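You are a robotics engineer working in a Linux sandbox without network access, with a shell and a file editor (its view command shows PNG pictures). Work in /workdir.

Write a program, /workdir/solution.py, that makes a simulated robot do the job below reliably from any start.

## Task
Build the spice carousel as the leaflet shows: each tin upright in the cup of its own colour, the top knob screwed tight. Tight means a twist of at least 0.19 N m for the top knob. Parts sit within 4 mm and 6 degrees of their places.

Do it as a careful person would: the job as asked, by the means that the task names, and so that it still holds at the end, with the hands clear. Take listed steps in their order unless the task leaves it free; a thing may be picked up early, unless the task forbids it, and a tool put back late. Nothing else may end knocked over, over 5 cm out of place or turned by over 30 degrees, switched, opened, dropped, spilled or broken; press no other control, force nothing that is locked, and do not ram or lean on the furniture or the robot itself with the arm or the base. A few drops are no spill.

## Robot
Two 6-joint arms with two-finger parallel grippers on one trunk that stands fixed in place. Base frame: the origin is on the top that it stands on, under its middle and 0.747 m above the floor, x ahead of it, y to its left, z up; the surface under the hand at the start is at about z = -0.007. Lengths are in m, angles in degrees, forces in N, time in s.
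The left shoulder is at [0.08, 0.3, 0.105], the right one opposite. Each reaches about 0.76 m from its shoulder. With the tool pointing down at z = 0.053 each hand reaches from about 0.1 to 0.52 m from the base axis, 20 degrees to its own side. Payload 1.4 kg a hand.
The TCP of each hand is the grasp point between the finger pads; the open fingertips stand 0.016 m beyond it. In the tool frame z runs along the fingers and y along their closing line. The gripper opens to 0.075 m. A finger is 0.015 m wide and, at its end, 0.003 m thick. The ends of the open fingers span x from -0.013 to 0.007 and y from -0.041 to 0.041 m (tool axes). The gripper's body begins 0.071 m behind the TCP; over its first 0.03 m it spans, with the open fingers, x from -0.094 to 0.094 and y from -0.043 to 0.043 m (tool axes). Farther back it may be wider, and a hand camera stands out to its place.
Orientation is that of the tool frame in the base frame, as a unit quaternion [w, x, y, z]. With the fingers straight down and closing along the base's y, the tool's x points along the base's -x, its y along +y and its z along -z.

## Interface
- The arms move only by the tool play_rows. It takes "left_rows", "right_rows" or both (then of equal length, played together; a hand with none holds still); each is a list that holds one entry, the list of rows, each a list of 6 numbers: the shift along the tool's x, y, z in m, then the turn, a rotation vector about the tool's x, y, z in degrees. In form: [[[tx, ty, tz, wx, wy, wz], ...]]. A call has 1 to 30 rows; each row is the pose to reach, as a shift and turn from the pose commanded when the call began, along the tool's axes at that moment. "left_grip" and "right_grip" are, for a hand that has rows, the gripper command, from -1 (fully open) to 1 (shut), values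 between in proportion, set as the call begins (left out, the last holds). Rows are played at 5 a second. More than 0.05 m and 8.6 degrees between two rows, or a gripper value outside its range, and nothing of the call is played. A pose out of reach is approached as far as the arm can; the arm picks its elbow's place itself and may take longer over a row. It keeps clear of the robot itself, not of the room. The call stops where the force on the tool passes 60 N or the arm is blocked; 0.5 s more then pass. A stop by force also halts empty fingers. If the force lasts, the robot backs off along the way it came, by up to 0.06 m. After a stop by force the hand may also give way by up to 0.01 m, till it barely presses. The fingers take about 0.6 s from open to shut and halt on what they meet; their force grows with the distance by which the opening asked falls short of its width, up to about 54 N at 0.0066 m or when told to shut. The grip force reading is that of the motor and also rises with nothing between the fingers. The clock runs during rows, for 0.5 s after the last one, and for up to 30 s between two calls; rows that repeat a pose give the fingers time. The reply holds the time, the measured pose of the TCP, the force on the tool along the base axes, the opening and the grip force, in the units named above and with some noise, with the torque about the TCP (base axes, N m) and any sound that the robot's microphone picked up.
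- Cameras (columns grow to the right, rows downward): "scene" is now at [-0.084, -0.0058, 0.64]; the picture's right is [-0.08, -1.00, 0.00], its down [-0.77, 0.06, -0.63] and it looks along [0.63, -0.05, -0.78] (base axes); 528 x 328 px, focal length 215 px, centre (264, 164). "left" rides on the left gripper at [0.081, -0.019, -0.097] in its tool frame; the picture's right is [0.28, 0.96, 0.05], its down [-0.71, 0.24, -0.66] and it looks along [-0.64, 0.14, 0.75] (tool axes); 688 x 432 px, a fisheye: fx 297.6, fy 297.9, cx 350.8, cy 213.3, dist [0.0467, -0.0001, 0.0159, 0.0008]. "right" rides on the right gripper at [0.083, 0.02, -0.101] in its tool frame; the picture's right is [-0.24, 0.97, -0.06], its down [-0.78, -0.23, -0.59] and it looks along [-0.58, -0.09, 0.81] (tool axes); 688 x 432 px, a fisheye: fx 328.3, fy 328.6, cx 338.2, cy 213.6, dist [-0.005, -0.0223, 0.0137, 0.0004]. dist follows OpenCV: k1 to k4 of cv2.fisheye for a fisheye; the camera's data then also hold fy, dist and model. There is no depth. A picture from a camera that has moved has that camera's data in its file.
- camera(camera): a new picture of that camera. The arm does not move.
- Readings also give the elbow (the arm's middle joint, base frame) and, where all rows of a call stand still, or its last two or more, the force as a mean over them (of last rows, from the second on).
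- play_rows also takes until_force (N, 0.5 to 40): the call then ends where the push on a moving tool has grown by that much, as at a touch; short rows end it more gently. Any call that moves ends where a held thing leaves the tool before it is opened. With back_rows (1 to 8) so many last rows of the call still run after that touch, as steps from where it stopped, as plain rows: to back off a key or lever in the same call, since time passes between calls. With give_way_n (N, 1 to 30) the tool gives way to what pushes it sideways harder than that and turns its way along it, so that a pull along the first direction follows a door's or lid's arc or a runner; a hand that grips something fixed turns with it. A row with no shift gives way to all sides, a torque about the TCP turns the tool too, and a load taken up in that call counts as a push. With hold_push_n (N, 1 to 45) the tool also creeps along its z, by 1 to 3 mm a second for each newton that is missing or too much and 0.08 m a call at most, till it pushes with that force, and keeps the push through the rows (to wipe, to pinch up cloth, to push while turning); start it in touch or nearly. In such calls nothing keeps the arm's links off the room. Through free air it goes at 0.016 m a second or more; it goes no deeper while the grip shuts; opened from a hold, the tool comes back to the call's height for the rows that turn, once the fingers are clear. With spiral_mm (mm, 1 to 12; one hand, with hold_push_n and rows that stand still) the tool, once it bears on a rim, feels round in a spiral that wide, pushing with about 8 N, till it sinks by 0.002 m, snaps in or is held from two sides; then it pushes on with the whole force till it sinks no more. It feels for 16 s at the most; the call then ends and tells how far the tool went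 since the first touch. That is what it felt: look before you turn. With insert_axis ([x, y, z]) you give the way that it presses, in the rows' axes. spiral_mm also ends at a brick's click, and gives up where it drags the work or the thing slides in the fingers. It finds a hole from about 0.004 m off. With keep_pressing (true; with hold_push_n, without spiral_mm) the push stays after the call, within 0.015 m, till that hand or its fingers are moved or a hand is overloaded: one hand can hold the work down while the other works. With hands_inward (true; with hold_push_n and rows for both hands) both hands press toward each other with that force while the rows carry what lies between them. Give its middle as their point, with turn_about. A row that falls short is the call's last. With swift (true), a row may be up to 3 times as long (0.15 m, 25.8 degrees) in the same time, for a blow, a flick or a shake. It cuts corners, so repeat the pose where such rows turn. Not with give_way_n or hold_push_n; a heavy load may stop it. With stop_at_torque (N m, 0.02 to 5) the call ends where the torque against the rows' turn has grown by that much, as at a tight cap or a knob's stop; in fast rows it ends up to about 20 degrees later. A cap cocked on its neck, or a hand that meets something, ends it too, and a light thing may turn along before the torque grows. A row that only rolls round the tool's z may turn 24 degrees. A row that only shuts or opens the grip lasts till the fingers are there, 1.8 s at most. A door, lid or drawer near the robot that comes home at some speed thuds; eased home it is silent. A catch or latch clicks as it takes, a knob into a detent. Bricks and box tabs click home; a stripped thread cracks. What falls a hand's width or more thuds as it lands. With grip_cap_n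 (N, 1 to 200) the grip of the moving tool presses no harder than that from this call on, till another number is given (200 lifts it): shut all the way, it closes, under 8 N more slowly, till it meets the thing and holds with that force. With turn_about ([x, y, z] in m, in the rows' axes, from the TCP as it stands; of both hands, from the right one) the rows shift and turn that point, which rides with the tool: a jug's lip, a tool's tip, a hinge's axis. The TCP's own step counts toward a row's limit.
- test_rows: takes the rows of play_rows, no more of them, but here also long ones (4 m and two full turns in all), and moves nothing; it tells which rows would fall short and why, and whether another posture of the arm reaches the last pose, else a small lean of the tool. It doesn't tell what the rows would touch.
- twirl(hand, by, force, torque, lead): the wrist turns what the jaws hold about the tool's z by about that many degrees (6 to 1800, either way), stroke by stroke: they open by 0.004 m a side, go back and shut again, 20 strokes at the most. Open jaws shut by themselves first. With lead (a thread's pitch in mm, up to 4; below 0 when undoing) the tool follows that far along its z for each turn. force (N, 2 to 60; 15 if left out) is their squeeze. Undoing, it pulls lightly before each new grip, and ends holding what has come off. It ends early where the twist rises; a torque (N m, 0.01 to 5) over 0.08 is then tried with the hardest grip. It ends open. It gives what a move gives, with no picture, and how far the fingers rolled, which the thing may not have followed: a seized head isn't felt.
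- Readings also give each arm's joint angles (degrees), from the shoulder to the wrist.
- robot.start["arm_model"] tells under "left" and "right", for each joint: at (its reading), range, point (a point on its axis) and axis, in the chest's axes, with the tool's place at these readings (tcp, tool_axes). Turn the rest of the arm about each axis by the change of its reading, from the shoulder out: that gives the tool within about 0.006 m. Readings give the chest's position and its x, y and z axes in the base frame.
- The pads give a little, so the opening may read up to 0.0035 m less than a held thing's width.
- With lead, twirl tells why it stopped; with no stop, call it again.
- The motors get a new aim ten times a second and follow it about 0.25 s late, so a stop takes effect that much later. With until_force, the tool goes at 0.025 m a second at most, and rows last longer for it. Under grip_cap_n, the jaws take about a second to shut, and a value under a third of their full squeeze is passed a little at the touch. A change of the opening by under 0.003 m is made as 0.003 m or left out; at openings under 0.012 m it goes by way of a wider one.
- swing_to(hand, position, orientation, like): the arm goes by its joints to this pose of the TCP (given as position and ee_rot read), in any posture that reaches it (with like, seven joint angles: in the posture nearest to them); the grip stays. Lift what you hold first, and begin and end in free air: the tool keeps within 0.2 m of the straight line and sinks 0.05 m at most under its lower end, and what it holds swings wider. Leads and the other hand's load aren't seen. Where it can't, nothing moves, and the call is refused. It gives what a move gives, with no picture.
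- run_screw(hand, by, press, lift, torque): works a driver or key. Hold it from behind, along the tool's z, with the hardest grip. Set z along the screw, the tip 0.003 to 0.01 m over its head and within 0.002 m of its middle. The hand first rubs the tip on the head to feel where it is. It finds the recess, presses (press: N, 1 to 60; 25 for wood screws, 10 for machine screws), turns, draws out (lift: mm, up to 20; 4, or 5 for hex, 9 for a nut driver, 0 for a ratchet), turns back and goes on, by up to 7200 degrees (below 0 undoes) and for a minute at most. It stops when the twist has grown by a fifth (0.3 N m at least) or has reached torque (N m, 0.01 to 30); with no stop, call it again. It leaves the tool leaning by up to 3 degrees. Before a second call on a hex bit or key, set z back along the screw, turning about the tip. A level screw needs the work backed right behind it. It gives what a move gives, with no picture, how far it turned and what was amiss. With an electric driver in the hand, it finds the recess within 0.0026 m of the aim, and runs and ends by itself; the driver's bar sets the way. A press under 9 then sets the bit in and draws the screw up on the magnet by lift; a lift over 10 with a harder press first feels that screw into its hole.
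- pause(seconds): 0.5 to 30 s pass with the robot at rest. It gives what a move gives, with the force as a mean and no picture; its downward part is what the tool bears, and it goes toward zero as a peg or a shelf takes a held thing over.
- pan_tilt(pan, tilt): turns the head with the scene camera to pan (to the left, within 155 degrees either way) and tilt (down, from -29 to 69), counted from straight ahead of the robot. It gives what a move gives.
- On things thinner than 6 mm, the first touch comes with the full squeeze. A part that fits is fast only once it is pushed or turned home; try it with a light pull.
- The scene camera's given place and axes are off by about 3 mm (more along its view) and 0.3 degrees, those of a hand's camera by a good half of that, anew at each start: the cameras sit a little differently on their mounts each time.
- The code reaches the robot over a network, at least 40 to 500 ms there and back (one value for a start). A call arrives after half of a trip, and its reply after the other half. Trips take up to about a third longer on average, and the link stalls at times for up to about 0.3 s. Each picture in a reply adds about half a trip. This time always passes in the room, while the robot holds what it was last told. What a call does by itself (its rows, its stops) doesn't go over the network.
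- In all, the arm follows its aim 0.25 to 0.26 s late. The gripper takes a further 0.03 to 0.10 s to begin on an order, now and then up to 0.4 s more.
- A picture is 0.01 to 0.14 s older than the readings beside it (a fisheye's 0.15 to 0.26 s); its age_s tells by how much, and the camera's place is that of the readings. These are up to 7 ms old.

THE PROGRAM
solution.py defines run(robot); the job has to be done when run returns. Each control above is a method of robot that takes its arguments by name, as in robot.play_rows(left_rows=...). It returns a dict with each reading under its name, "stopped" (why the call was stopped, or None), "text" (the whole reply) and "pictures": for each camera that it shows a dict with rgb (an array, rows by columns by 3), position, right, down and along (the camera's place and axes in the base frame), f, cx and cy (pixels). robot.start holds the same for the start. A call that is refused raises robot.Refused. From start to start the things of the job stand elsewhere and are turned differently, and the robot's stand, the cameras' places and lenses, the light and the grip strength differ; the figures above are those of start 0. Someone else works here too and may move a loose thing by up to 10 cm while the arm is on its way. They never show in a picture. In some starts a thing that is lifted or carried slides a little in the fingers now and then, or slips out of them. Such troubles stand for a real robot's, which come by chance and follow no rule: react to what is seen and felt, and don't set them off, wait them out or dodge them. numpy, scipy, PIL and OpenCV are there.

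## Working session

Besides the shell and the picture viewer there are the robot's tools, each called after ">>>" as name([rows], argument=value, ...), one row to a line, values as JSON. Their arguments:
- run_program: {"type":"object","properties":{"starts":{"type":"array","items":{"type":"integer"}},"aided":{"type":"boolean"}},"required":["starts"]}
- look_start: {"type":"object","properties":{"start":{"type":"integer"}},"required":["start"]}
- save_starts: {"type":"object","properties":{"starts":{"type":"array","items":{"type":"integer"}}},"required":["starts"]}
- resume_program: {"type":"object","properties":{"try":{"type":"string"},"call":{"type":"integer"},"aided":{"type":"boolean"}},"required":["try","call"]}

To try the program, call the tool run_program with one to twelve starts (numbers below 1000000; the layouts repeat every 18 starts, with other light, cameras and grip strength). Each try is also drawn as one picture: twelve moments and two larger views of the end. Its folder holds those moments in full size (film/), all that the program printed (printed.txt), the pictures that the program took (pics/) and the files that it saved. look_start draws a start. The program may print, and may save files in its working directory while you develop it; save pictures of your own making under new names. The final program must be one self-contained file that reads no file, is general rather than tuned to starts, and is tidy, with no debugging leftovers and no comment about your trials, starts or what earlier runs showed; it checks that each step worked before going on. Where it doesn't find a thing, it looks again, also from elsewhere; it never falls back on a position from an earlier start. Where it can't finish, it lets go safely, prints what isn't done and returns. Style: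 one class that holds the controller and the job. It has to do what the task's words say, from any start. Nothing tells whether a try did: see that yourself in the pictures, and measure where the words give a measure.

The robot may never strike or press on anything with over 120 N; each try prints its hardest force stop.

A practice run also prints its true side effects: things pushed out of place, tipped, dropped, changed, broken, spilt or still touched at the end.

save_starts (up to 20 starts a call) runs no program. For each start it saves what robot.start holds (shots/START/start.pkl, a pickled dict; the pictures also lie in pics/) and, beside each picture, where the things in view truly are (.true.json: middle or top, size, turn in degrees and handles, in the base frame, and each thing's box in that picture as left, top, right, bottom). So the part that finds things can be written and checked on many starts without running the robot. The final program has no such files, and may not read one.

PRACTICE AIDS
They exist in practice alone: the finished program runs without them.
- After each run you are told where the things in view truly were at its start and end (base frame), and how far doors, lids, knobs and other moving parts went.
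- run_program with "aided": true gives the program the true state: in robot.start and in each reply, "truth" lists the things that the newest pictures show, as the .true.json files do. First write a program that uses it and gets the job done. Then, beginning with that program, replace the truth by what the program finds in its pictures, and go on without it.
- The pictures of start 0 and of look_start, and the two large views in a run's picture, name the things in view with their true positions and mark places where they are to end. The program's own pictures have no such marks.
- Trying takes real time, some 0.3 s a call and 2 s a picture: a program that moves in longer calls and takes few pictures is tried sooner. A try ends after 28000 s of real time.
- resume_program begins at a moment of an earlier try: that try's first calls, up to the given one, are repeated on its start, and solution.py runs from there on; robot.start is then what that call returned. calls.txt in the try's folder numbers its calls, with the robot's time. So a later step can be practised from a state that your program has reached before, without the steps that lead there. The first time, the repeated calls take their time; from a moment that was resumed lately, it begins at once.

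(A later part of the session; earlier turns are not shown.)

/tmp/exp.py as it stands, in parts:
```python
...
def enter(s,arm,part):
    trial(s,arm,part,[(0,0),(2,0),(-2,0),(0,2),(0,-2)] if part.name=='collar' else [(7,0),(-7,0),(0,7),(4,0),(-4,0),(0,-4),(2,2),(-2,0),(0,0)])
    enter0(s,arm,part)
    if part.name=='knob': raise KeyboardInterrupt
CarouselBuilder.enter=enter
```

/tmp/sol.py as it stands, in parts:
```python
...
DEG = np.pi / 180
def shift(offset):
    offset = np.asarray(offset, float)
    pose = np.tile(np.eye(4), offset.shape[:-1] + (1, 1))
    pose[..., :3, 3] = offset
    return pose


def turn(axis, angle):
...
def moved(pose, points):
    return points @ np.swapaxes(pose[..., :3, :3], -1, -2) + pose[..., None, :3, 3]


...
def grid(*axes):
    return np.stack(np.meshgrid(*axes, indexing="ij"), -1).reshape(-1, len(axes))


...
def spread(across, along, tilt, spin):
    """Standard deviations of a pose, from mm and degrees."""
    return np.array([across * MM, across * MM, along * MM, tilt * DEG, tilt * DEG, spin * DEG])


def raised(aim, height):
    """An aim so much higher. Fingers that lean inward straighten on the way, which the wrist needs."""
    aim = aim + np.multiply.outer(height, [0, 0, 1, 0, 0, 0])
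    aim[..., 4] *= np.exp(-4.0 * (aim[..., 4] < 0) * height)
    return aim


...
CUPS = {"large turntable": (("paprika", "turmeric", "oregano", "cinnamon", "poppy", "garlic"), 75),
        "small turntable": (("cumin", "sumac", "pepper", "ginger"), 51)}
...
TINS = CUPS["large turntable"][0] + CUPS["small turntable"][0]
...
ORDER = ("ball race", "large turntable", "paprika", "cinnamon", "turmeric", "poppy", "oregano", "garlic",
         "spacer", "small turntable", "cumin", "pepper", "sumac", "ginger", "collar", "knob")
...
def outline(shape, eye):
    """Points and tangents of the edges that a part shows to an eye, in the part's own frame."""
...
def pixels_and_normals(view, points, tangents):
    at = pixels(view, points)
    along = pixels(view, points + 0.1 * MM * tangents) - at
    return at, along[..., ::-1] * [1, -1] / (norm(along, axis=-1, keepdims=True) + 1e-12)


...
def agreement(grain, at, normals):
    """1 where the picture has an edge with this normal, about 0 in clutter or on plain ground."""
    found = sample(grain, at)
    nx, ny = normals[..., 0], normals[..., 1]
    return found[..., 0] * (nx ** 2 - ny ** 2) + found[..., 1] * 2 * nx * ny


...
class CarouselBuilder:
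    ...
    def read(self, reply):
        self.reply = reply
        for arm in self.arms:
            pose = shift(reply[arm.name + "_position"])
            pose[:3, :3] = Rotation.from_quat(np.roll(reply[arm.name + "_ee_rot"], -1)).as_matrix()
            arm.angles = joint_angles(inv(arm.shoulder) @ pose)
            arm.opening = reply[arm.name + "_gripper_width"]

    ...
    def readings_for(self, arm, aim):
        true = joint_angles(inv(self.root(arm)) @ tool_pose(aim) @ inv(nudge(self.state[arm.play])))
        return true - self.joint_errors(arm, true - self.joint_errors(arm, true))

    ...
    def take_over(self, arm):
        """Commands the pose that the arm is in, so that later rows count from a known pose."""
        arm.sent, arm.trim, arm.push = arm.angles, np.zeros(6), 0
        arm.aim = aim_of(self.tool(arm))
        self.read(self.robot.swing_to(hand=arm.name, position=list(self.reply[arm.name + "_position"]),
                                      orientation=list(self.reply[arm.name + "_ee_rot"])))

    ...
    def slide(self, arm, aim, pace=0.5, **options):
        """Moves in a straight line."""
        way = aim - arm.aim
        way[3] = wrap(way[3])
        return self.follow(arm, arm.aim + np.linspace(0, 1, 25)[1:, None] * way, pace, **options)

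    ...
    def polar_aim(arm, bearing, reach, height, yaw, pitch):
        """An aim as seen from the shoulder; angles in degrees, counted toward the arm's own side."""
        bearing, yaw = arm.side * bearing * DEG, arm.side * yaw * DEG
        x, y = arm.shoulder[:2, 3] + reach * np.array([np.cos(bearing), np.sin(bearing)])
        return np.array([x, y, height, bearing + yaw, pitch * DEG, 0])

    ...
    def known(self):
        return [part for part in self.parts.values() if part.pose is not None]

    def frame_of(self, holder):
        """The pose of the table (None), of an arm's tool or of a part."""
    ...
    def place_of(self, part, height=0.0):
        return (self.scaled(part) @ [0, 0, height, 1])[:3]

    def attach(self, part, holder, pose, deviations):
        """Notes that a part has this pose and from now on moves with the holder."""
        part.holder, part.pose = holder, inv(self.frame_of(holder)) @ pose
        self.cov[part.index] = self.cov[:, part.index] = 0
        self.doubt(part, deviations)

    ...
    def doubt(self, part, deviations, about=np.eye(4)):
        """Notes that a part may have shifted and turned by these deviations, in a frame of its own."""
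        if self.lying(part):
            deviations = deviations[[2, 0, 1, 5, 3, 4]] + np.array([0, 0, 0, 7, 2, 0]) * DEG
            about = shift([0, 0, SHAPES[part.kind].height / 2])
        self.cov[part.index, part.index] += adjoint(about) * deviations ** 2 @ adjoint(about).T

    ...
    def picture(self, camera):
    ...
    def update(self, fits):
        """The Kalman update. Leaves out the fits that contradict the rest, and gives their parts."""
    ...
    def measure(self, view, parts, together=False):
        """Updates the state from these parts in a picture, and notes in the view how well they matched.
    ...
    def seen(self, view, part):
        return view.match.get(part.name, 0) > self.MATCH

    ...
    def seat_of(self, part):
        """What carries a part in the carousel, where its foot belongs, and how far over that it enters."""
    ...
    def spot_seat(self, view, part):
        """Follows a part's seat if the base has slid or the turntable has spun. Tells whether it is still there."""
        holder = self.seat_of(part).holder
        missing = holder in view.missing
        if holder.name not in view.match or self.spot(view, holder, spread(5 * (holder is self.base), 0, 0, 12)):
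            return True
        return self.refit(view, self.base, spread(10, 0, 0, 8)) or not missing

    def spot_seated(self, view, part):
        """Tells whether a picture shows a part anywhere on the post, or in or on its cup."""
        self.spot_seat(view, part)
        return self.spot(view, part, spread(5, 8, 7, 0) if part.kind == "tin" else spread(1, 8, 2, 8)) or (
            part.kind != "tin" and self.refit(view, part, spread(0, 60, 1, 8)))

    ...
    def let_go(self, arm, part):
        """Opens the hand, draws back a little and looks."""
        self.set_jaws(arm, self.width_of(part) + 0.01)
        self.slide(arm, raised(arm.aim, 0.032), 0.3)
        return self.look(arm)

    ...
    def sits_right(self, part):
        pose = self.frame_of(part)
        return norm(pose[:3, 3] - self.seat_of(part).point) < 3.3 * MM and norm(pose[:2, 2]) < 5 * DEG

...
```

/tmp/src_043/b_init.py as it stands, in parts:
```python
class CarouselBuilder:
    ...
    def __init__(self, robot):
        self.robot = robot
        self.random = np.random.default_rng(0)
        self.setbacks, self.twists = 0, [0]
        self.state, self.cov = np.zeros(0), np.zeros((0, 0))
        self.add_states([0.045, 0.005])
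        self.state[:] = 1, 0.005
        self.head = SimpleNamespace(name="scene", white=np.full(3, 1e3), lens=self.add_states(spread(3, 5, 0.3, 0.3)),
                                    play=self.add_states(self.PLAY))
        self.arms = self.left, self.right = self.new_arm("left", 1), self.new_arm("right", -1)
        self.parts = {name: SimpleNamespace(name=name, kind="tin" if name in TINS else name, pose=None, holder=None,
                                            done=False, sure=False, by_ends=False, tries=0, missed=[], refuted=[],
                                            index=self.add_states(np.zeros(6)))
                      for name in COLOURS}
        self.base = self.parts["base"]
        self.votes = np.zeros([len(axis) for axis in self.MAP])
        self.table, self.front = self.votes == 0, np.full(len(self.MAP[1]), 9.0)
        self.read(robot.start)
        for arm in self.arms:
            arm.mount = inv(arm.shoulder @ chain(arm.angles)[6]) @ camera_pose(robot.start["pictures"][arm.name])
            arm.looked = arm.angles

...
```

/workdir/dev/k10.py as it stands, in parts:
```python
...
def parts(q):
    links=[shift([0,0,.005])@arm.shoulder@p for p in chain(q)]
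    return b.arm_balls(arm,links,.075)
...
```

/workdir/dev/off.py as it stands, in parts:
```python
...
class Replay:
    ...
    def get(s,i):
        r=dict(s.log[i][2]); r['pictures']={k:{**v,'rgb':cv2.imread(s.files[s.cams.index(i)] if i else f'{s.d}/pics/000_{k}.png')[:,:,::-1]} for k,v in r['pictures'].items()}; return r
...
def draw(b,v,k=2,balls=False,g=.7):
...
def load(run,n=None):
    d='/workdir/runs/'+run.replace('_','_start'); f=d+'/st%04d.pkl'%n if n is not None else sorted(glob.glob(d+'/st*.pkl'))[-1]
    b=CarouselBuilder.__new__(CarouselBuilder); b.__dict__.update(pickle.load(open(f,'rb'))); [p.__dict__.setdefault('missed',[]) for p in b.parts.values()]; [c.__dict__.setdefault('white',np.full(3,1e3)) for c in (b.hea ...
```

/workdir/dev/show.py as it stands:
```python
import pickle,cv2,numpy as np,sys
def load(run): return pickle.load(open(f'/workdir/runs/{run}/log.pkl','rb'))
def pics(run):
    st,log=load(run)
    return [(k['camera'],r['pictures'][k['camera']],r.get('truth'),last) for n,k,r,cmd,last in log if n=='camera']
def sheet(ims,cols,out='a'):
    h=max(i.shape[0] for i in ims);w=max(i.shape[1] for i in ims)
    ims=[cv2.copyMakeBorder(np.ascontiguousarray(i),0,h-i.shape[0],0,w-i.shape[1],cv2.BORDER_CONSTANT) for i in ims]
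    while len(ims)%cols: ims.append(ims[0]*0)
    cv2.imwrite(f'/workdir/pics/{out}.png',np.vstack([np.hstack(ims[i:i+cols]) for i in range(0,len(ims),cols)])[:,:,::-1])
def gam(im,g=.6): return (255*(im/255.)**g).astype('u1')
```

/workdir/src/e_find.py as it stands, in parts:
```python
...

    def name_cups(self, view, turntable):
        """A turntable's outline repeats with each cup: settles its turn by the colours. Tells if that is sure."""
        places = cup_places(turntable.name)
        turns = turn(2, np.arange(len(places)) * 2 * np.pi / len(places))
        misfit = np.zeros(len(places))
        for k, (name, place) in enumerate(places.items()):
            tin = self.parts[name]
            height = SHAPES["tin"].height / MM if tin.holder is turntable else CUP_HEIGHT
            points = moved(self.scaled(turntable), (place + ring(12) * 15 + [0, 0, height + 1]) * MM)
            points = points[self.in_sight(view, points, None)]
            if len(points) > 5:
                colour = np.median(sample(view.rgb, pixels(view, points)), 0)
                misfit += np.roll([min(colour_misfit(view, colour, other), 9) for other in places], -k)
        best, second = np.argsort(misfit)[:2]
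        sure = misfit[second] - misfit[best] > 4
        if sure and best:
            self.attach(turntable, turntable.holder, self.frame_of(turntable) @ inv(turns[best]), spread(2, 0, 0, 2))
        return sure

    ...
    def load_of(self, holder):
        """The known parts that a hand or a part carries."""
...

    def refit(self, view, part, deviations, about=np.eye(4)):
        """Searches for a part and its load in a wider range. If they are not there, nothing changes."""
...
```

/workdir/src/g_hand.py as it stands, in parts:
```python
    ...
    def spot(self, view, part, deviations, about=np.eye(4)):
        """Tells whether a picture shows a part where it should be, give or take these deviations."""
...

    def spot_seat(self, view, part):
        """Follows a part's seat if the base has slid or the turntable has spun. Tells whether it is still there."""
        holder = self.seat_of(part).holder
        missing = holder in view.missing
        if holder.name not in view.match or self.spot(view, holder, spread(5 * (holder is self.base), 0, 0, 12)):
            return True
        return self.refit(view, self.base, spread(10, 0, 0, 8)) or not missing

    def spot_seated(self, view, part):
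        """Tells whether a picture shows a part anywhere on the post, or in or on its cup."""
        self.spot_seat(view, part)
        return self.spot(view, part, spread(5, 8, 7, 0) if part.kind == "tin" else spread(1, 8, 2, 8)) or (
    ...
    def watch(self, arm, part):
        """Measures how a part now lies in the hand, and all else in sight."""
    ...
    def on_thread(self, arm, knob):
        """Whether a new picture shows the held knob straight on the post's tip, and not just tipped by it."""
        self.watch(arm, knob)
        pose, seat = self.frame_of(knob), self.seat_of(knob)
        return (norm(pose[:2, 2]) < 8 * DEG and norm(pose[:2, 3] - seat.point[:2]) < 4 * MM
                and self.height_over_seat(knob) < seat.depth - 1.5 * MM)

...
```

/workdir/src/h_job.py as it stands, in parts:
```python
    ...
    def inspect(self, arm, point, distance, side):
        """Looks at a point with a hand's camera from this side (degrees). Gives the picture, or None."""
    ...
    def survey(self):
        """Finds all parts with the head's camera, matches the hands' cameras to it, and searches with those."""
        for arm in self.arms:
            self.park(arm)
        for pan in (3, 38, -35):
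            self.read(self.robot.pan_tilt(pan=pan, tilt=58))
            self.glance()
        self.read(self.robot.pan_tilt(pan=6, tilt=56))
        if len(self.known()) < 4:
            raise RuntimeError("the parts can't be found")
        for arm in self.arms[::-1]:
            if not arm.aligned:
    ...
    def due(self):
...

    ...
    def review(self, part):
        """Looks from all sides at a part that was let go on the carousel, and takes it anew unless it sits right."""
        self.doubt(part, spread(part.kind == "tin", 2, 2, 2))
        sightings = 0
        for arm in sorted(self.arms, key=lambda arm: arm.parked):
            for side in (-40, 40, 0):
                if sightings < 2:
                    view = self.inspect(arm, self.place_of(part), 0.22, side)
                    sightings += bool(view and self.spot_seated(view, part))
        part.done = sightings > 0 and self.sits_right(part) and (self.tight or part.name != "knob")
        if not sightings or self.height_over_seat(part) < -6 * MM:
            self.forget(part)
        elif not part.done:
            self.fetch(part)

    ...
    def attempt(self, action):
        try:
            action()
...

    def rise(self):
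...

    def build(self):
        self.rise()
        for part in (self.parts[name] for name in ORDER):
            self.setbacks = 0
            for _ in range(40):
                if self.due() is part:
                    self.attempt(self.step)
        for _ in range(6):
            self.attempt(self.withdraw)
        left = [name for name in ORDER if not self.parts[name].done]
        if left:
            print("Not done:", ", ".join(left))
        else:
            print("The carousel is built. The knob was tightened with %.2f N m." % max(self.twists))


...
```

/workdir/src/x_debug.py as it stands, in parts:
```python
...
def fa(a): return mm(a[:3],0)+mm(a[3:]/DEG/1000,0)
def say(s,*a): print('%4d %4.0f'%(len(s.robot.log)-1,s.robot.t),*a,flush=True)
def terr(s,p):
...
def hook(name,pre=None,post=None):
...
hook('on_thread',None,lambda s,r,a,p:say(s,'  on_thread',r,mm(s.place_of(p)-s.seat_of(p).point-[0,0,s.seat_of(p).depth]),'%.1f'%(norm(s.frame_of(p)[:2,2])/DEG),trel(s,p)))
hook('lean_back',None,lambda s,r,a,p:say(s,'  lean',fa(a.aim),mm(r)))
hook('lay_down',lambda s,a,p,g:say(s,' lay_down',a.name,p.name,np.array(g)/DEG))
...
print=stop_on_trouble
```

```bash
cd /workdir && python - <<'EOF'
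def sub(f,a,b):
    s=open(f).read(); assert s.count(a)==1,(f,a,s.count(a)); open(f,'w').write(s.replace(a,b))
h='src/h_job.py'
sub(h,'''    def build(self):
        self.rise()
        for part in (self.parts[name] for name in ORDER):
            self.setbacks = 0
            for _ in range(40):
                if self.due() is part:
                    self.attempt(self.step)
        for _ in range(6):
            self.attempt(self.withdraw)
        left =''','''    def assemble(self):
        """Puts in all parts that are due, as far as it can, and takes the hands away."""
        for part in (self.parts[name] for name in ORDER):
            self.setbacks = self.searches = 0
            for _ in range(40):
                if self.due() is part and self.searches < 8:
                    self.attempt(self.step)
        for _ in range(6):
            self.attempt(self.withdraw)

    def audit(self):
        """Takes a last look at the upper tins, among which the hands have worked. One that is missed is due again."""
        view = self.picture(self.head)
        self.measure(view, self.known())
        for tin in self.load_of(self.parts["small turntable"]):
            self.spot_seat(view, tin)
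            tin.done = self.seen(view, tin)

    def build(self):
        self.rise()
        self.assemble()
        if not self.due():
            self.audit()
            self.assemble()
        left =''')
sub(h,'''        """Finds all parts with the head's camera, matches the hands' cameras to it, and searches with those."""
''','''        """Finds all parts with the head's camera, matches the hands' cameras to it, and searches with those."""
        self.searches += 1
''')
sub('src/b_init.py',"self.setbacks, self.twists = 0, [0]","self.setbacks, self.searches, self.twists = 0, 0, [0]")
sub(h,'''        sightings = 0
        for arm in sorted(self.arms, key=lambda arm: arm.parked):
            for side in (-40, 40, 0):
                if sightings < 2:
                    view = self.inspect(arm, self.place_of(part), 0.22, side)
                    sightings += bool(view and self.spot_seated(view, part))
        part.done = sightings > 0 and self.sits_right(part) and (self.tight or part.name != "knob")
''','''        sightings = 0
        for arm in sorted(self.arms, key=lambda arm: arm.parked):
            for side in (-40, 40, 0):
                view = sightings < 2 and self.inspect(arm, self.place_of(part), 0.22, side)
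                sightings += bool(view and self.spot_seated(view, part))
                if view and not sightings and part.kind == "tin" and self.find_tipped(view, part):
                    return
        part.done = sightings > 0 and self.sits_right(part) and (self.tight or part.name != "knob")
''')
sub('src/e_find.py','''    def name_cups(self''','''    def find_tipped(self, view, tin):
        """Looks for a tin that leans or lies near its cup. If it is not there, nothing changes."""
        shape, seat = SHAPES["tin"], self.seat_of(tin)
        middles = shift(seat.point + grid(*[np.arange(-0.06, 0.06, 0.003)] * 2, [0.03]))
        grain, tries = cv2.GaussianBlur(view.grain, (0, 0), 1.5), []
        for tilt, heading in grid(range(30, 91, 15), range(0, 360, 15)) * DEG:
            stance = turn(2, heading) @ turn(1, tilt) @ shift([0, 0, -shape.height * self.size / 2])
            points, tangents = outline(shape, (inv(middles.mean(0) @ stance) @ view.pose)[:3, 3])
            match = agreement(grain, *pixels_and_normals(view, moved(middles @ stance, points * self.size),
                                                         tangents @ stance[:3, :3].T)).mean(1)
            tries.append((match.max(), middles[match.argmax()] @ stance))
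        before = tin.holder, tin.pose, self.cov.copy()
        for _, pose in sorted(tries, key=lambda each: -each[0])[:3]:
            self.attach(tin, seat.holder, pose, np.zeros(6))
            if self.refit(view, tin, spread(4, 4, 6, 0), shift([0, 0, shape.height / 2])):
                self.attach(tin, None, self.frame_of(tin), spread(3, 3, 2, 2))
                tin.sure, tin.found_from = False, view.pose[:3, 3]
                return True
        tin.holder, tin.pose, self.cov = before
        return False

    def name_cups(self''')
EOF
ls runs/045_start136/pics | grep png | tail -32 | tr '\n' ' '; cat runs/047_start136/pics/736_right.json | head -c 900; grep -n camera runs/045_start136/calls.txt | tail -32 | awk '{print $1}' | tr '\n' ' '
```

```text
688_right.png 690_right.png 696_scene.png 698_right.png 717_right.png 722_scene.png 724_right.png 726_right.png 732_scene.png 734_right.png 744_right.png 750_right.png 756_right.png 762_right.png 769_right.png 775_right.png 781_right.png 787_right.png 793_right.png 799_right.png 806_right.png 812_right.png 818_right.png 824_right.png 830_right.png 836_right.png 842_right.png 873_right.png 876_scene.png 878_right.png 880_scene.png 882_right.png {"position": [0.2029, -0.1003, 0.2255], "right": [-0.9898, -0.1429, -0.0007], "down": [-0.0247, 0.1666, 0.9857], "along": [-0.1407, 0.9756, -0.1684], "f": 288.2, "cx": 346.6, "cy": 216.3, "fy": 288.5, "dist": [0.0433, -0.0091, 0.0119, 0.0009], "model": "fisheye", "age_s": 0.168}654:654 656:656 662:662 664:664 683:683 687:687 689:689 691:691 697:697 699:699 709:709 715:715 721:721 727:727 733:733 739:739 745:745 751:751 757:757 763:763 769:769 775:775 781:781 787:787 793:793 799:799 805:805 835:835 838:838 840:840 842:842 844:844 
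```

View /workdir/runs/047_start136/pics/736_right.png

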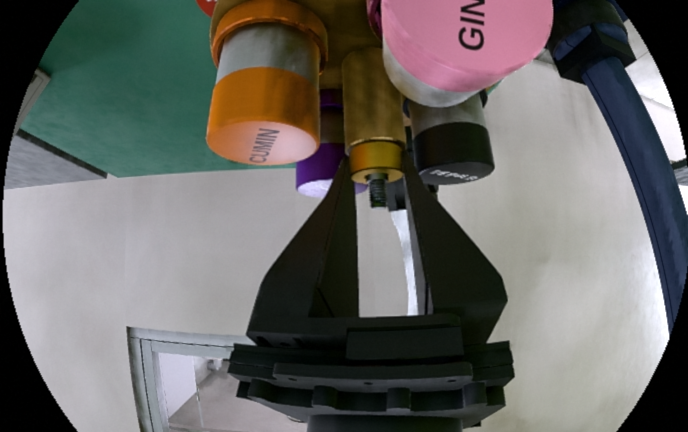

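```bash
cd /workdir/dev && cat > tp.py <<'EOF'
from off import *
import json
class R:
    def camera(s,camera):
        f='/workdir/runs/045_start136/pics/%s_%s'%(s.n,camera); d=json.load(open(f+'.json')); d['rgb']=cv2.imread(f+'.png')[:,:,::-1]; return {'pictures':{camera:d}}
def built():
    b=load('046_136',309); b.robot=R(); b.searches=0
    b.attach(b.base,None,shift([.170,.018,0]),spread(6,0,0,0))
    for n in ORDER:
        p=b.parts[n]; s=b.seat_of(p); b.attach(p,s.holder,shift(s.point)@turn(2,(-64+45)*DEG),spread(.5,1,1,30*(n in CUPS))); p.done=p.sure=True
    for a in b.arms: a.angles=b.readings_for(a,b.polar_aim(a,128,.47,.24,0,45)); a.opening=.045
    b.robot.n=876; v=b.picture(b.head)
    for n in list(CUPS)[::-1]: print(b.refit(v,b.parts[n],spread(0,0,0,20)),b.name_cups(v,b.parts[n]))
    print(b.place_of(b.base))
    return b
if __name__=='__main__':
  b=built(); ims=[]; g=b.parts['ginger']
  for n,c in ((880,b.head),(878,b.right),(882,b.right),(873,b.right),(734,b.right),(732,b.head)):
    b.robot.n=n; v=b.picture(c); b.measure(v,b.known()); print(n,{k[:4]:round(float(m),2) for k,m in v.match.items()})
    keep=g.holder,g.pose,b.cov.copy(),b.state.copy(); t=time.time()
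    print(' seated',b.spot_seated(v,g),'tipped',b.find_tipped(v,g),v.match.get('ginger'),b.place_of(g,.027),np.arccos(b.frame_of(g)[2,2])/DEG,b.heading(g)/DEG,time.time()-t)
    im=draw(b,v,1); ims.append(cv2.resize(im,(688,432))); g.holder,g.pose,b.cov,b.state=keep
  cv2.imwrite('/workdir/pics/a.png',np.vstack([np.hstack(ims[i:i+2]) for i in (0,2,4)])[:,:,::-1])
EOF
OMP_NUM_THREADS=1 python tp.py
```

```text
False False
False True
[0.17  0.018 0.   ]
880 {'oreg': 0.52, 'cinn': 0.56, 'popp': 0.81, 'garl': 0.07, 'cumi': 0.68, 'suma': 0.69, 'pepp': 0.71, 'ging': 0.29, 'larg': 0.0, 'smal': 0.57, 'knob': 0.62}
 seated False tipped True 0.7827642077256749 [ 0.161 -0.041  0.163] 66.53533539214895 -66.90136663821075 2.170464277267456
878 {'oreg': 0.49, 'garl': 0.67, 'cumi': 0.83, 'suma': 0.81, 'pepp': 0.82, 'ging': 0.2, 'smal': 0.68, 'knob': 0.72}
 seated True tipped True 0.8333928888605031 [ 0.158 -0.042  0.162] 67.13019259278497 -69.19685835858415 2.53663969039917
882 {'papr': 0.78, 'cinn': 0.49, 'cumi': 0.87, 'suma': 0.66, 'pepp': 0.85, 'ging': 0.12, 'smal': 0.51, 'knob': 0.61}
 seated True tipped True 0.9242304452555308 [ 0.164 -0.053  0.158] 39.878981044816314 -79.50935730732847 2.1928892135620117
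873 {'cumi': 0.87, 'suma': 0.86, 'pepp': 0.87, 'ging': 0.16, 'smal': 0.62, 'knob': 0.79}
 seated True tipped True 0.5631806401921438 [0.221 0.008 0.158] 30.784800725526434 -138.13537789578905 2.043410062789917
734 {'cumi': 0.88, 'suma': 0.81, 'pepp': 0.87, 'smal': 0.68, 'knob': 0.05}
 seated False tipped True 0.6783949073720069 [0.217 0.007 0.162] 28.02287784547117 -131.9469149509646 2.0857646465301514
732 {'oreg': 0.0, 'cinn': 0.67, 'popp': 0.79, 'suma': 0.68, 'pepp': 0.71, 'ging': 0.37, 'larg': 0.59, 'smal': 0.57}
 seated False tipped True 0.6363104727172354 [ 0.157 -0.038  0.163] 36.01191536988679 -91.08689261540319 1.5997638702392578
```

View /workdir/pics/a.png

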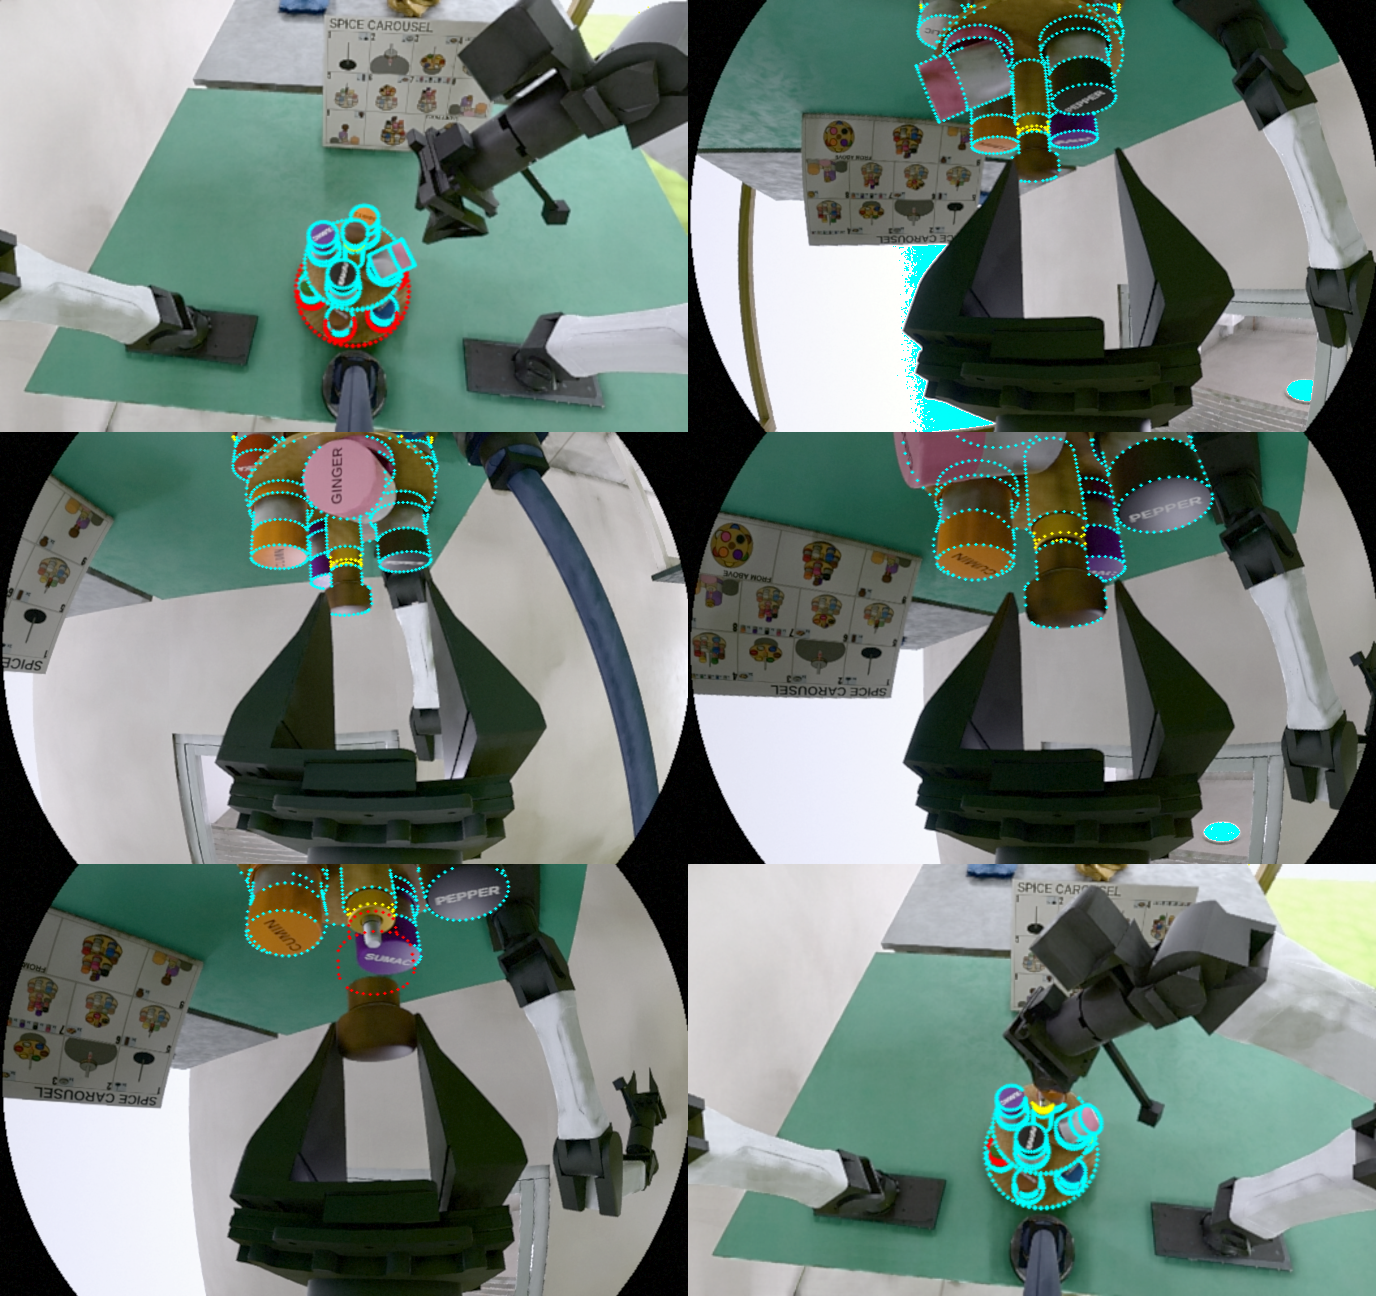

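```bash
cd /workdir && python - <<'EOF'
def sub(f,a,b):
    s=open(f).read(); assert s.count(a)==1,(f,a,s.count(a)); open(f,'w').write(s.replace(a,b))
s=open('src/e_find.py').read()
i=s.index('    def find_tipped'); j=s.index('    def name_cups')
s=s[:i]+'''    def find_tipped(self, view, tin):
        """Looks for a tin that leans or lies near its cup. If it is not plainly there, nothing changes."""
        shape, seat = SHAPES["tin"], self.seat_of(tin)
        middle = shift([0, 0, shape.height * self.size / 2])
        places = seat.point + grid(*[np.arange(-0.06, 0.06, 0.003)] * 2, [0.03])
        for other in [seat.holder] + self.load_of(seat.holder):
            places = places[(norm((places - self.place_of(other))[:, :2], axis=1) > 0.035) | (other is tin)]
        grain, tries = cv2.GaussianBlur(view.grain, (0, 0), 1.5), []
        for tilt, heading in grid(range(30, 91, 15), range(0, 360, 15)) * DEG:
            poses = shift(places) @ turn(2, heading) @ turn(1, tilt) @ inv(middle)
            points, tangents = outline(shape, (inv(poses.mean(0)) @ view.pose)[:3, 3])
            match = agreement(grain, *pixels_and_normals(view, moved(poses, points * self.size),
                                                         tangents @ poses[0, :3, :3].T)).mean(1)
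            tries.append((match.max(), poses[match.argmax()]))
        before = tin.pose, self.cov.copy()
        for _, pose in sorted(tries, key=lambda each: -each[0])[:6]:
            self.attach(tin, seat.holder, pose, np.zeros(6))
            self.doubt(tin, spread(4, 4, 6, 0), middle)
            fit = self.fit(view, tin, None)
            if fit and fit.match > 0.7 and fit.share > 0.6 and not self.update([fit]) and tin.pose[2, 2] < 0.94:
                self.attach(tin, None, self.frame_of(tin), spread(3, 3, 2, 2))
                tin.sure, tin.found_from = False, view.pose[:3, 3]
                return True
        tin.pose, self.cov = before
        return False

'''+s[j:]
open('src/e_find.py','w').write(s)
sub('src/h_job.py','''                sightings += bool(view and self.spot_seated(view, part))
                if view and not sightings and part.kind == "tin" and self.find_tipped(view, part):
                    return
''','''                if view and part.kind == "tin" and not self.seen(view, part) and self.find_tipped(view, part):
                    return
                sightings += bool(view and self.spot_seated(view, part))
''')
EOF
cd dev; sed -i "s/print(' seated',b.spot_seated(v,g),'tipped'/print('tipped'/" tp.py; OMP_NUM_THREADS=1 python tp.py
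```

```text
False False
False True
[0.17  0.018 0.   ]
880 {'oreg': 0.52, 'cinn': 0.56, 'popp': 0.81, 'garl': 0.07, 'cumi': 0.68, 'suma': 0.69, 'pepp': 0.71, 'ging': 0.29, 'larg': 0.0, 'smal': 0.57, 'knob': 0.62}
tipped True 0.2939087508544972 [ 0.161 -0.041  0.163] 66.53047320238727 -66.90673744406949 1.4954934120178223
878 {'oreg': 0.5, 'garl': 0.67, 'cumi': 0.82, 'suma': 0.81, 'pepp': 0.82, 'ging': 0.24, 'smal': 0.68, 'knob': 0.72}
tipped True 0.2384682241175977 [ 0.158 -0.042  0.162] 67.14032157750532 -69.16747767010276 1.8360912799835205
882 {'papr': 0.78, 'cinn': 0.47, 'cumi': 0.87, 'suma': 0.66, 'pepp': 0.85, 'ging': 0.13, 'smal': 0.52, 'knob': 0.61}
tipped True 0.1323501360566624 [ 0.16  -0.054  0.159] 39.489585210689604 -64.4205386801439 1.4869053363800049
873 {'cumi': 0.86, 'suma': 0.86, 'pepp': 0.87, 'ging': 0.18, 'smal': 0.62, 'knob': 0.79}
tipped False 0.17602390549928315 [ 0.156 -0.033  0.159] 0.30458912767447655 28.054829677582386 1.4149012565612793
734 {'cumi': 0.88, 'suma': 0.81, 'pepp': 0.87, 'smal': 0.68, 'knob': 0.05}
tipped False None [ 0.156 -0.033  0.159] 0.29407470310515305 39.35191758378952 1.4816861152648926
732 {'oreg': 0.0, 'cinn': 0.67, 'popp': 0.8, 'suma': 0.68, 'pepp': 0.71, 'ging': 0.37, 'larg': 0.58, 'smal': 0.57}
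tipped True 0.3676346110028775 [ 0.157 -0.041  0.164] 66.94098580821387 -67.0384324728495 1.1953673362731934
```

```bash
cd /workdir && python - <<'EOF'
def sub(f,a,b):
    s=open(f).read(); assert s.count(a)==1,(f,a,s.count(a)); open(f,'w').write(s.replace(a,b))
sub('src/h_job.py','''                if view and part.kind == "tin" and not self.seen(view, part) and self.find_tipped(view, part):
                    return
''','''                if view and part.kind == "tin" and not self.seen(view, part):
                    if self.find_tipped(self.picture(self.head), part) or self.find_tipped(view, part):
                        return
''')
sub('src/x_debug.py',"hook('lean_back'","hook('find_tipped',None,lambda s,r,v,p:say(s,'  tipped',v.camera.name,r,terr(s,p),'%.0f'%(np.arccos(s.frame_of(p)[2,2])/DEG)))\nhook('audit',None,lambda s,r:say(s,' audit',[n for n in ORDER if not s.parts[n].done]))\nhook('detour',lambda s,a,*x:say(s,'  detour',a.name,fa(a.aim)))\nhook('lean_back'")
EOF
cd dev; cat > mk136.py <<'EOF'
from tp import *
b=built(); b0=load('046_136',309); k=b.parts['knob']; b.attach(k,None,b0.frame_of(b0.parts['knob']),spread(3,0,0,0)); k.done=False; print(b.place_of(k))
b.left.parked=True; b.right.parked=False; b.right.post_seen_at=b.place_of(b.base)
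for p in b.parts.values(): p.tries=1
pickle.dump({k:v for k,v in b.__dict__.items() if k not in('robot','reply')},open('/workdir/dev/st136.pkl','wb'))
EOF
OMP_NUM_THREADS=1 python mk136.py; cd ..; TR=8 sh mk.sh "" /workdir/dev/st136.pkl; sed "s/    if part.name=='knob': raise KeyboardInterrupt//; s/^    trial(s,arm,part,\[/    part.name=='knob' and trial(s,arm,part,[/" /tmp/exp.py >> solution.py; cat >> solution.py <<'EOF'

b0=CarouselBuilder.build
def build(s):
    s.read(s.reply)
    for a in s.arms: s.take_over(a)
    s.let_go(s.right,s.parts['collar']); s.slide(s.right,raised(s.right.aim,.02))
    b0(s)
CarouselBuilder.build=build
EOF
python -m py_compile solution.py; tail -28 solution.py
```

```text
False False
False True
[0.17  0.018 0.   ]
[ 0.409 -0.139  0.   ]
SAVE=1
VERB=0
TROUBLES=8

def trial(s,arm,part,offs):
    af=CarouselBuilder.aim_for
    for o in offs:
        say(s,'=== TRIAL',part.name,o)
        s.spot_seat(s.watch(arm,part),part); seat=s.seat_of(part)
        s.creep(arm,af(arm,part,seat.point+[0,0,seat.depth]+turn(2,arm.aim[3])[:3,:3]@[o[0]*MM,o[1]*MM,0]),(0.016,0.009,0.004),0.6*MM); top=arm.aim
        if part.name=='knob': r=s.feel_in(arm,part,2.2*MM); s.on_thread(arm,part)
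        else: r=s.feel_in(arm,part,4.5*MM) and s.feel_in(arm,part,(THREAD+3)*MM*s.size)
        say(s,'RESULT',r)
        s.slide(arm,raised(top,0.02),0.2)
enter0=CarouselBuilder.enter
def enter(s,arm,part):
    part.name=='knob' and trial(s,arm,part,[(0,0),(2,0),(-2,0),(0,2),(0,-2)] if part.name=='collar' else [(7,0),(-7,0),(0,7),(4,0),(-4,0),(0,-4),(2,2),(-2,0),(0,0)])
    enter0(s,arm,part)

CarouselBuilder.enter=enter

b0=CarouselBuilder.build
def build(s):
    s.read(s.reply)
    for a in s.arms: s.take_over(a)
    s.let_go(s.right,s.parts['collar']); s.slide(s.right,raised(s.right.aim,.02))
    b0(s)
CarouselBuilder.build=build
```

>>> resume_program(try="045_start136", call=676, aided=true)

```text
start 136: the program ran to its end; ended at 1906 s after 277 calls; force stops 0; side effects: none; picture: runs/048_start136/film.png
truly, at the start (base frame, m): carousel base middle [0.17, 0.018, 0.096], turned -122.0 degrees; ball race middle [0.51, -0.114, -0.002], turned 57.0 degrees; paprika tin middle [0.525, -0.416, 0.02], turned -88.0 degrees; turmeric tin middle [0.275, -0.515, 0.02], turned 124.0 degrees; oregano tin middle [0.133, -0.186, 0.02], turned 110.0 degrees; cinnamon tin middle [0.373, -0.327, 0.02], turned -178.0 degrees; poppy tin middle [0.402, -0.454, 0.02], turned -10.0 degrees; garlic tin middle [0.085, -0.563, 0.02], turned 149.0 degrees; large turntable middle [0.248, 0.304, 0.01], turned 85.0 degrees; cumin tin middle [0.287, -0.292, 0.02], turned -170.0 degrees; pepper tin middle [0.51, -0.197, 0.02], turned 40.0 degrees; ginger tin middle [0.457, -0.267, 0.02], turned -135.0 degrees; small turntable middle [0.448, 0.014, 0.021], turned -95.0 degrees; spacer column middle [0.28, -0.178, 0.021], turned 15.0 degrees; brass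 collar middle [0.337, -0.206, -0.002], turned -147.0 degrees; top knob middle [0.41, -0.138, 0.009], turned 148.0 degrees
truly, at the end (base frame, m): oregano tin middle [0.157, 0.064, 0.057], turned 101.0 degrees; cinnamon tin middle [0.098, 0.017, 0.057], turned -127.0 degrees; poppy tin middle [0.11, -0.059, 0.057], turned 132.0 degrees; large turntable middle [0.17, -0.011, 0.041], turned -51.0 degrees; cumin tin middle [0.215, -0.035, 0.151], turned -116.0 degrees; sumac tin middle [0.194, 0.034, 0.151], turned 115.0 degrees; pepper tin middle [0.123, 0.012, 0.151], turned 155.0 degrees; ginger tin middle [0.147, -0.067, 0.153], turned -114.0 degrees; small turntable middle [0.169, -0.011, 0.145], turned -72.0 degrees; brass collar middle [0.17, -0.011, 0.18], turned -71.0 degrees; top knob middle [0.17, -0.011, 0.206], turned 145.0 degrees
```

```bash
cd /workdir; grep -v "^ *[0-9]* *[0-9]*    h " runs/048_start136/out.txt | cut -c1-170 | head -150
```

```text
   6 1404 STEP knob size 1.013 cpu 1
   6 1404  pick right knob (409 -139 25)(20 38 0)
  11 1412   spot knob 0.80 #3 E(-1.5 -1.0 1.6)t0 
  17 1421   held w (0.2) lag (-1.7 -1.4 -7.6)
  17 1421 STEP knob size 1.013 cpu 1
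  17 1421  insert right knob (168 18 220)(70 38 -0)
  20 1427 === TRIAL knob (7, 0)
  21 1427   spot knob 0.76 #6 E(-2.1 -1.1 0.2)t1 (1 -0 24)(-0 38 -0)
  26 1433   creep 5 lag (0.3 0.1 -0.5) TRUE(1.0 8.0)t1
  27 1435    wiggle (0.0 2.5) 0
  28 1441    wiggle (0.0 4.0) 0
  29 1447    wiggle (0.0 5.5) 0
  31 1452   spot knob 0.69 #7 E(-1.0 -0.6 0.9)t1 (1 -0 24)(0 38 -0)
  31 1452   on_thread False (-4.4 15.0 -5.7) 1.5 TRUE(-5.0 15.0)t1
  31 1452 RESULT True
  32 1455 === TRIAL knob (-7, 0)
  33 1455   spot knob 0.70 #8 E(-2.0 -0.9 0.4)t1 (1 -0 24)(-0 39 -0)
  37 1460   creep 4 lag (0.4 0.3 0.2) TRUE(-2.0 -6.0)t0
  38 1462    wiggle (0.0 2.5) 0
  40 1468   spot knob 0.63 #9 E(-1.4 -0.6 0.5)t0 (1 -0 24)(-0 40 -0)
  40 1468   on_thread True (0.2 -0.2 -4.2) 0.2 TRUE(0.0 0.0)t0
  40 1468 RESULT True
  41 1470 === TRIAL knob (0, 7)
  42 1470   spot knob 0.69 #10 E(-1.5 -0.7 0.9)t0 (1 -0 24)(0 35 -1)
  51 1482   creep 9 lag (0.1 0.3 -0.8) TRUE(-3.0 19.0)t4
  53 1484   spot knob 0.74 #11 E(-1.6 0.5 -0.1)t4 (1 -0 24)(-0 31 -1)
  53 1484   on_thread False (-6.5 4.1 -7.8) 4.3 TRUE(-4.0 18.0)t4
  53 1484 RESULT True
  54 1486 === TRIAL knob (4, 0)
  55 1486   spot knob 0.81 #12 E(-1.8 -0.1 -0.3)t5 (1 -0 24)(0 30 -1)
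  55 1486   together right base False 0.07
  55 1486   spot base 0.07 #12 E(1.3 15.6 1.3)t0 
  55 1486   together right base True -0.17
  59 1492   creep 4 lag (0.0 -0.1 0.4) TRUE(1.0 4.0)t0
  60 1493    wiggle (0.0 2.5) 0
  61 1499    wiggle (0.0 4.0) 0
  62 1505    wiggle (0.0 5.5) 0
  64 1510   spot knob 0.80 #13 E(-0.7 0.3 1.1)t1 (1 -0 24)(0 31 -1)
  64 1510   on_thread False (0.3 8.1 1.5) 1.4 TRUE(0.0 7.0)t1
  64 1510 RESULT False
  65 1513 === TRIAL knob (-4, 0)
  66 1513   spot knob 0.83 #14 E(-0.7 -0.1 0.9)t1 (1 0 24)(-0 32 -1)
  69 1517   creep 3 lag (0.0 -0.3 0.2) TRUE(-1.0 -4.0)t0
  70 1518    wiggle (0.0 2.5) 0
  72 1524   spot knob 0.76 #15 E(-3.0 0.8 0.1)t0 (1 -0 24)(0 32 -1)
  72 1524   on_thread False (2.9 -7.8 -4.5) 0.3 TRUE(0.0 0.0)t0
  72 1524 RESULT True
  73 1526 === TRIAL knob (0, -4)
  74 1526   spot knob 0.59 #16 E(-2.7 0.7 1.5)t0 (1 0 24)(-0 28 -1)
  80 1535   creep 6 lag (0.2 -0.1 -0.3) TRUE(1.0 11.0)t2
  81 1536    wiggle (0.0 2.5) 0
  82 1542    wiggle (0.0 4.0) 0
  84 1548   spot knob 0.63 #17 E(-0.5 -0.6 0.7)t3 (1 -0 24)(0 27 -1)
  84 1548   on_thread False (3.4 2.3 -6.9) 2.2 TRUE(0.0 15.0)t3
  84 1548 RESULT True
  85 1550 === TRIAL knob (2, 2)
  86 1550   spot knob 0.82 #18 E(-0.8 -0.2 0.3)t2 (1 -0 24)(0 26 -1)
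  86 1550   together right base True 0.50
  91 1556   creep 5 lag (0.3 -0.2 -0.5) TRUE(-1.0 3.0)t0
  92 1558    wiggle (0.0 2.5) 0
  93 1564    wiggle (0.0 4.0) 0
  94 1569    wiggle (0.0 5.5) 0
  96 1575   spot knob 0.74 #19 E(-0.7 -0.1 0.2)t2 (2 -0 24)(0 27 -1)
  96 1575   on_thread False (2.0 8.6 1.6) 2.0 TRUE(1.0 8.0)t2
  96 1575 RESULT False
  97 1577 === TRIAL knob (-2, 0)
  98 1577   spot knob 0.79 #20 E(-1.5 0.1 0.8)t0 (1 -0 24)(-0 27 -1)
 103 1584   creep 5 lag (0.4 -0.3 -0.4) TRUE(-1.0 -2.0)t0
 105 1585   spot knob 0.69 #21 E(-1.6 -0.1 0.4)t0 (1 0 24)(0 29 -1)
 105 1585   on_thread True (-0.2 -0.3 -4.2) 0.8 TRUE(0.0 0.0)t0
 105 1585 RESULT True
 106 1588 === TRIAL knob (0, 0)
 107 1588   spot knob 0.78 #22 E(-1.3 0.3 0.6)t1 (1 0 24)(0 27 -1)
 110 1592   creep 3 lag (0.1 -0.4 0.6) TRUE(0.0 0.0)t0
 112 1593   spot knob 0.63 #23 E(-1.4 0.0 0.1)t0 (1 0 24)(-0 28 -1)
 112 1593   on_thread True (-0.0 -0.2 -4.5) 0.9 TRUE(0.0 0.0)t0
 112 1593 RESULT True
 114 1596   spot knob 0.78 #24 E(-1.5 0.5 0.5)t2 (1 0 24)(-0 26 -1)
 117 1600   creep 3 lag (-0.2 -0.0 -0.1) TRUE(-1.0 0.0)t0
 119 1601   spot knob 0.68 #25 E(-1.2 0.1 0.1)t0 (1 0 24)(0 27 -1)
 119 1601   on_thread True (0.1 -0.0 -4.5) 0.6 TRUE(0.0 0.0)t0
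!! STOP stopped in row 3 (right hand): the torque grew by the amount asked; the commanded pose is now the measured one
0.02 0.02 0.03 0.03 0.02 -0.01 0.03 0.01 0.17 0.15 0.17 0.12 0.17 0.13 0.1 0.17 0.2 0.11 0.18 0.17 0.11 0.2 0.51  266 1886 STEP knob size 1.013 cpu 11
 266 1886  review knob
 266 1886  inspect right (168 -11 196)
 270 1890   find right unknown []
 270 1890   base  size 1.013
 270 1890   spot knob 0.69 #47 E(-1.1 0.3 0.2)t0 off(0.1 0.3 0.7)2.0
 270 1890  inspect right (168 -11 196)
 274 1895   base  size 1.013
 274 1895   spot knob 0.62 #49 E(-1.2 -0.2 0.6)t0 off(0.0 0.3 0.9)0.8
 277 1906  audit []
The carousel is built. The knob was tightened with 0.49 N m.
END real 1535 sim 1906 cpu 12
```

```bash
cd /workdir && python - <<'EOF'
def sub(f,a,b):
    s=open(f).read(); assert s.count(a)==1,(f,a,s.count(a)); open(f,'w').write(s.replace(a,b))
sub('src/g_hand.py','''        missing = holder in view.missing
        if holder.name not in view.match or self.spot(view, holder, spread(5 * (holder is self.base), 0, 0, 12)):
            return True
''','''        missing = holder in view.missing
        shown = [other for other in [holder] + self.load_of(holder) if other.name in view.match and other is not part]
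        unseen = [other for other in shown if not self.seen(view, other)]
        if holder not in unseen and len(unseen) <= 0.4 * len(shown):
            return True
        if self.refit(view, holder, spread(5 * (holder is self.base), 0, 0, 12)):
            return True
''')
sub('src/g_hand.py','''        self.watch(arm, knob)
        pose, seat''','''        self.spot_seat(self.watch(arm, knob), knob)
        pose, seat''')
sub('src/e_find.py','''        places = seat.point + grid(*[np.arange(-0.06, 0.06, 0.003)] * 2, [0.03])
''','''        places = seat.point + grid(*[np.arange(-0.045, 0.046, 0.003)] * 2, [0.03])
''')
sub('src/e_find.py','''            if fit and fit.match > 0.7 and fit.share > 0.6 and not self.update([fit]) and tin.pose[2, 2] < 0.94:
''','''            if fit and fit.match > least and fit.share > 0.6 and not self.update([fit]) and tin.pose[2, 2] < 0.94:
''')
sub('src/e_find.py','''        before = tin.pose, self.cov.copy()
''','''        before, least = (tin.pose, self.cov.copy()), max(view.match.get(tin.name, 0) + 0.15, 0.68)
''')
sub('src/h_job.py','''            tin.done = self.seen(view, tin)
''','''            tin.done = not self.find_tipped(view, tin) and self.seen(view, tin)
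''')
sub('src/h_job.py','''part.kind == "tin" and not self.seen(view, part):''','''part.kind == "tin" and view.match.get(part.name, 0) < 0.6:''')
EOF
cd dev; cat > au2.py <<'EOF'
from off import *
for run in sys.argv[1:]:
    R=Replay(run.replace('_','_start')); b=load(run); b.robot=R
    i=[i for i in R.cams if R.log[i][1]['camera']=='scene'][-1]
    v=R.view(b,i); b.picture=lambda c:v
    if not b.parts['ginger'].done: continue
    b.audit(); print(run,{n:(round(float(v.match.get(n,-1)),2),b.parts[n].done,round(np.arccos(b.frame_of(b.parts[n])[2,2])/DEG)) for n in TINS[6:]})
EOF
OMP_NUM_THREADS=1 python au2.py 048_136 042_105 042_106 042_107 042_108 042_109 042_110 042_111 042_114
```

```text
048_136 {'cumin': (0.7, False, 38), 'sumac': (0.71, np.True_, 1), 'pepper': (0.58, False, 29), 'ginger': (0.48, np.True_, 3)}
042_105 {'cumin': (-1.0, False, 1), 'sumac': (0.71, np.True_, 1), 'pepper': (0.65, np.True_, 2), 'ginger': (0.77, np.True_, 1)}
042_106 {'cumin': (0.75, np.True_, 0), 'sumac': (0.46, np.True_, 1), 'pepper': (0.7, np.True_, 0), 'ginger': (0.81, np.True_, 1)}
042_107 {'cumin': (0.78, np.True_, 1), 'sumac': (0.73, np.True_, 1), 'pepper': (0.72, False, 40), 'ginger': (0.69, np.True_, 1)}
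042_108 {'cumin': (0.59, np.True_, 1), 'sumac': (-1.0, False, 1), 'pepper': (0.66, np.True_, 1), 'ginger': (0.85, np.True_, 1)}
042_109 {'cumin': (0.69, np.True_, 0), 'sumac': (0.62, np.True_, 1), 'pepper': (-1.0, False, 1), 'ginger': (0.83, np.True_, 0)}
042_111 {'cumin': (0.67, np.True_, 0), 'sumac': (0.66, np.True_, 1), 'pepper': (0.7, np.True_, 1), 'ginger': (0.79, np.True_, 1)}
042_114 {'cumin': (0.71, np.True_, 0), 'sumac': (0.76, np.True_, 1), 'pepper': (0.44, np.True_, 1), 'ginger': (0.58, np.True_, 0)}
```

```bash
cd /workdir && sed -i 's/grid(range(30, 91, 15), range(0, 360, 15))/grid(range(60, 91, 10), range(0, 360, 10))/; s/tin.pose\[2, 2\] < 0.94/tin.pose[2, 2] < 0.6/; s/Looks for a tin that leans or lies near its cup/Looks for a tin that has tipped over at its cup/' src/e_find.py && cd dev && cat >> au2.py <<'EOF'
    if run=='048_136': cv2.imwrite('/workdir/pics/a.png',np.hstack([draw(b,v,6)[950:1750,1300:2100],cv2.resize(gam(v.rgb,.7),None,fx=6,fy=6,interpolation=cv2.INTER_CUBIC)[950:1750,1300:2100]])[:,:,::-1])
EOF
OMP_NUM_THREADS=1 python au2.py 048_136 042_105 042_106 042_107 042_108 042_109 042_110 042_111 042_114
```

```text
048_136 {'cumin': (0.7, np.True_, 0), 'sumac': (0.71, np.True_, 1), 'pepper': (0.58, np.True_, 2), 'ginger': (0.48, False, 67)}
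042_105 {'cumin': (-1.0, False, 1), 'sumac': (0.71, np.True_, 1), 'pepper': (0.65, np.True_, 2), 'ginger': (0.77, np.True_, 1)}
042_106 {'cumin': (0.75, np.True_, 0), 'sumac': (0.46, np.True_, 1), 'pepper': (0.7, np.True_, 0), 'ginger': (0.81, np.True_, 1)}
042_107 {'cumin': (0.78, np.True_, 1), 'sumac': (0.73, np.True_, 1), 'pepper': (0.72, np.True_, 1), 'ginger': (0.69, np.True_, 1)}
042_108 {'cumin': (0.59, np.True_, 1), 'sumac': (-1.0, False, 1), 'pepper': (0.66, np.True_, 1), 'ginger': (0.85, np.True_, 1)}
042_109 {'cumin': (0.69, np.True_, 0), 'sumac': (0.62, np.True_, 1), 'pepper': (-1.0, False, 1), 'ginger': (0.83, np.True_, 0)}
042_111 {'cumin': (0.67, np.True_, 0), 'sumac': (0.66, np.True_, 1), 'pepper': (0.7, np.True_, 1), 'ginger': (0.79, np.True_, 1)}
042_114 {'cumin': (0.71, np.True_, 0), 'sumac': (0.76, np.True_, 1), 'pepper': (0.44, np.True_, 1), 'ginger': (0.58, np.True_, 0)}
```

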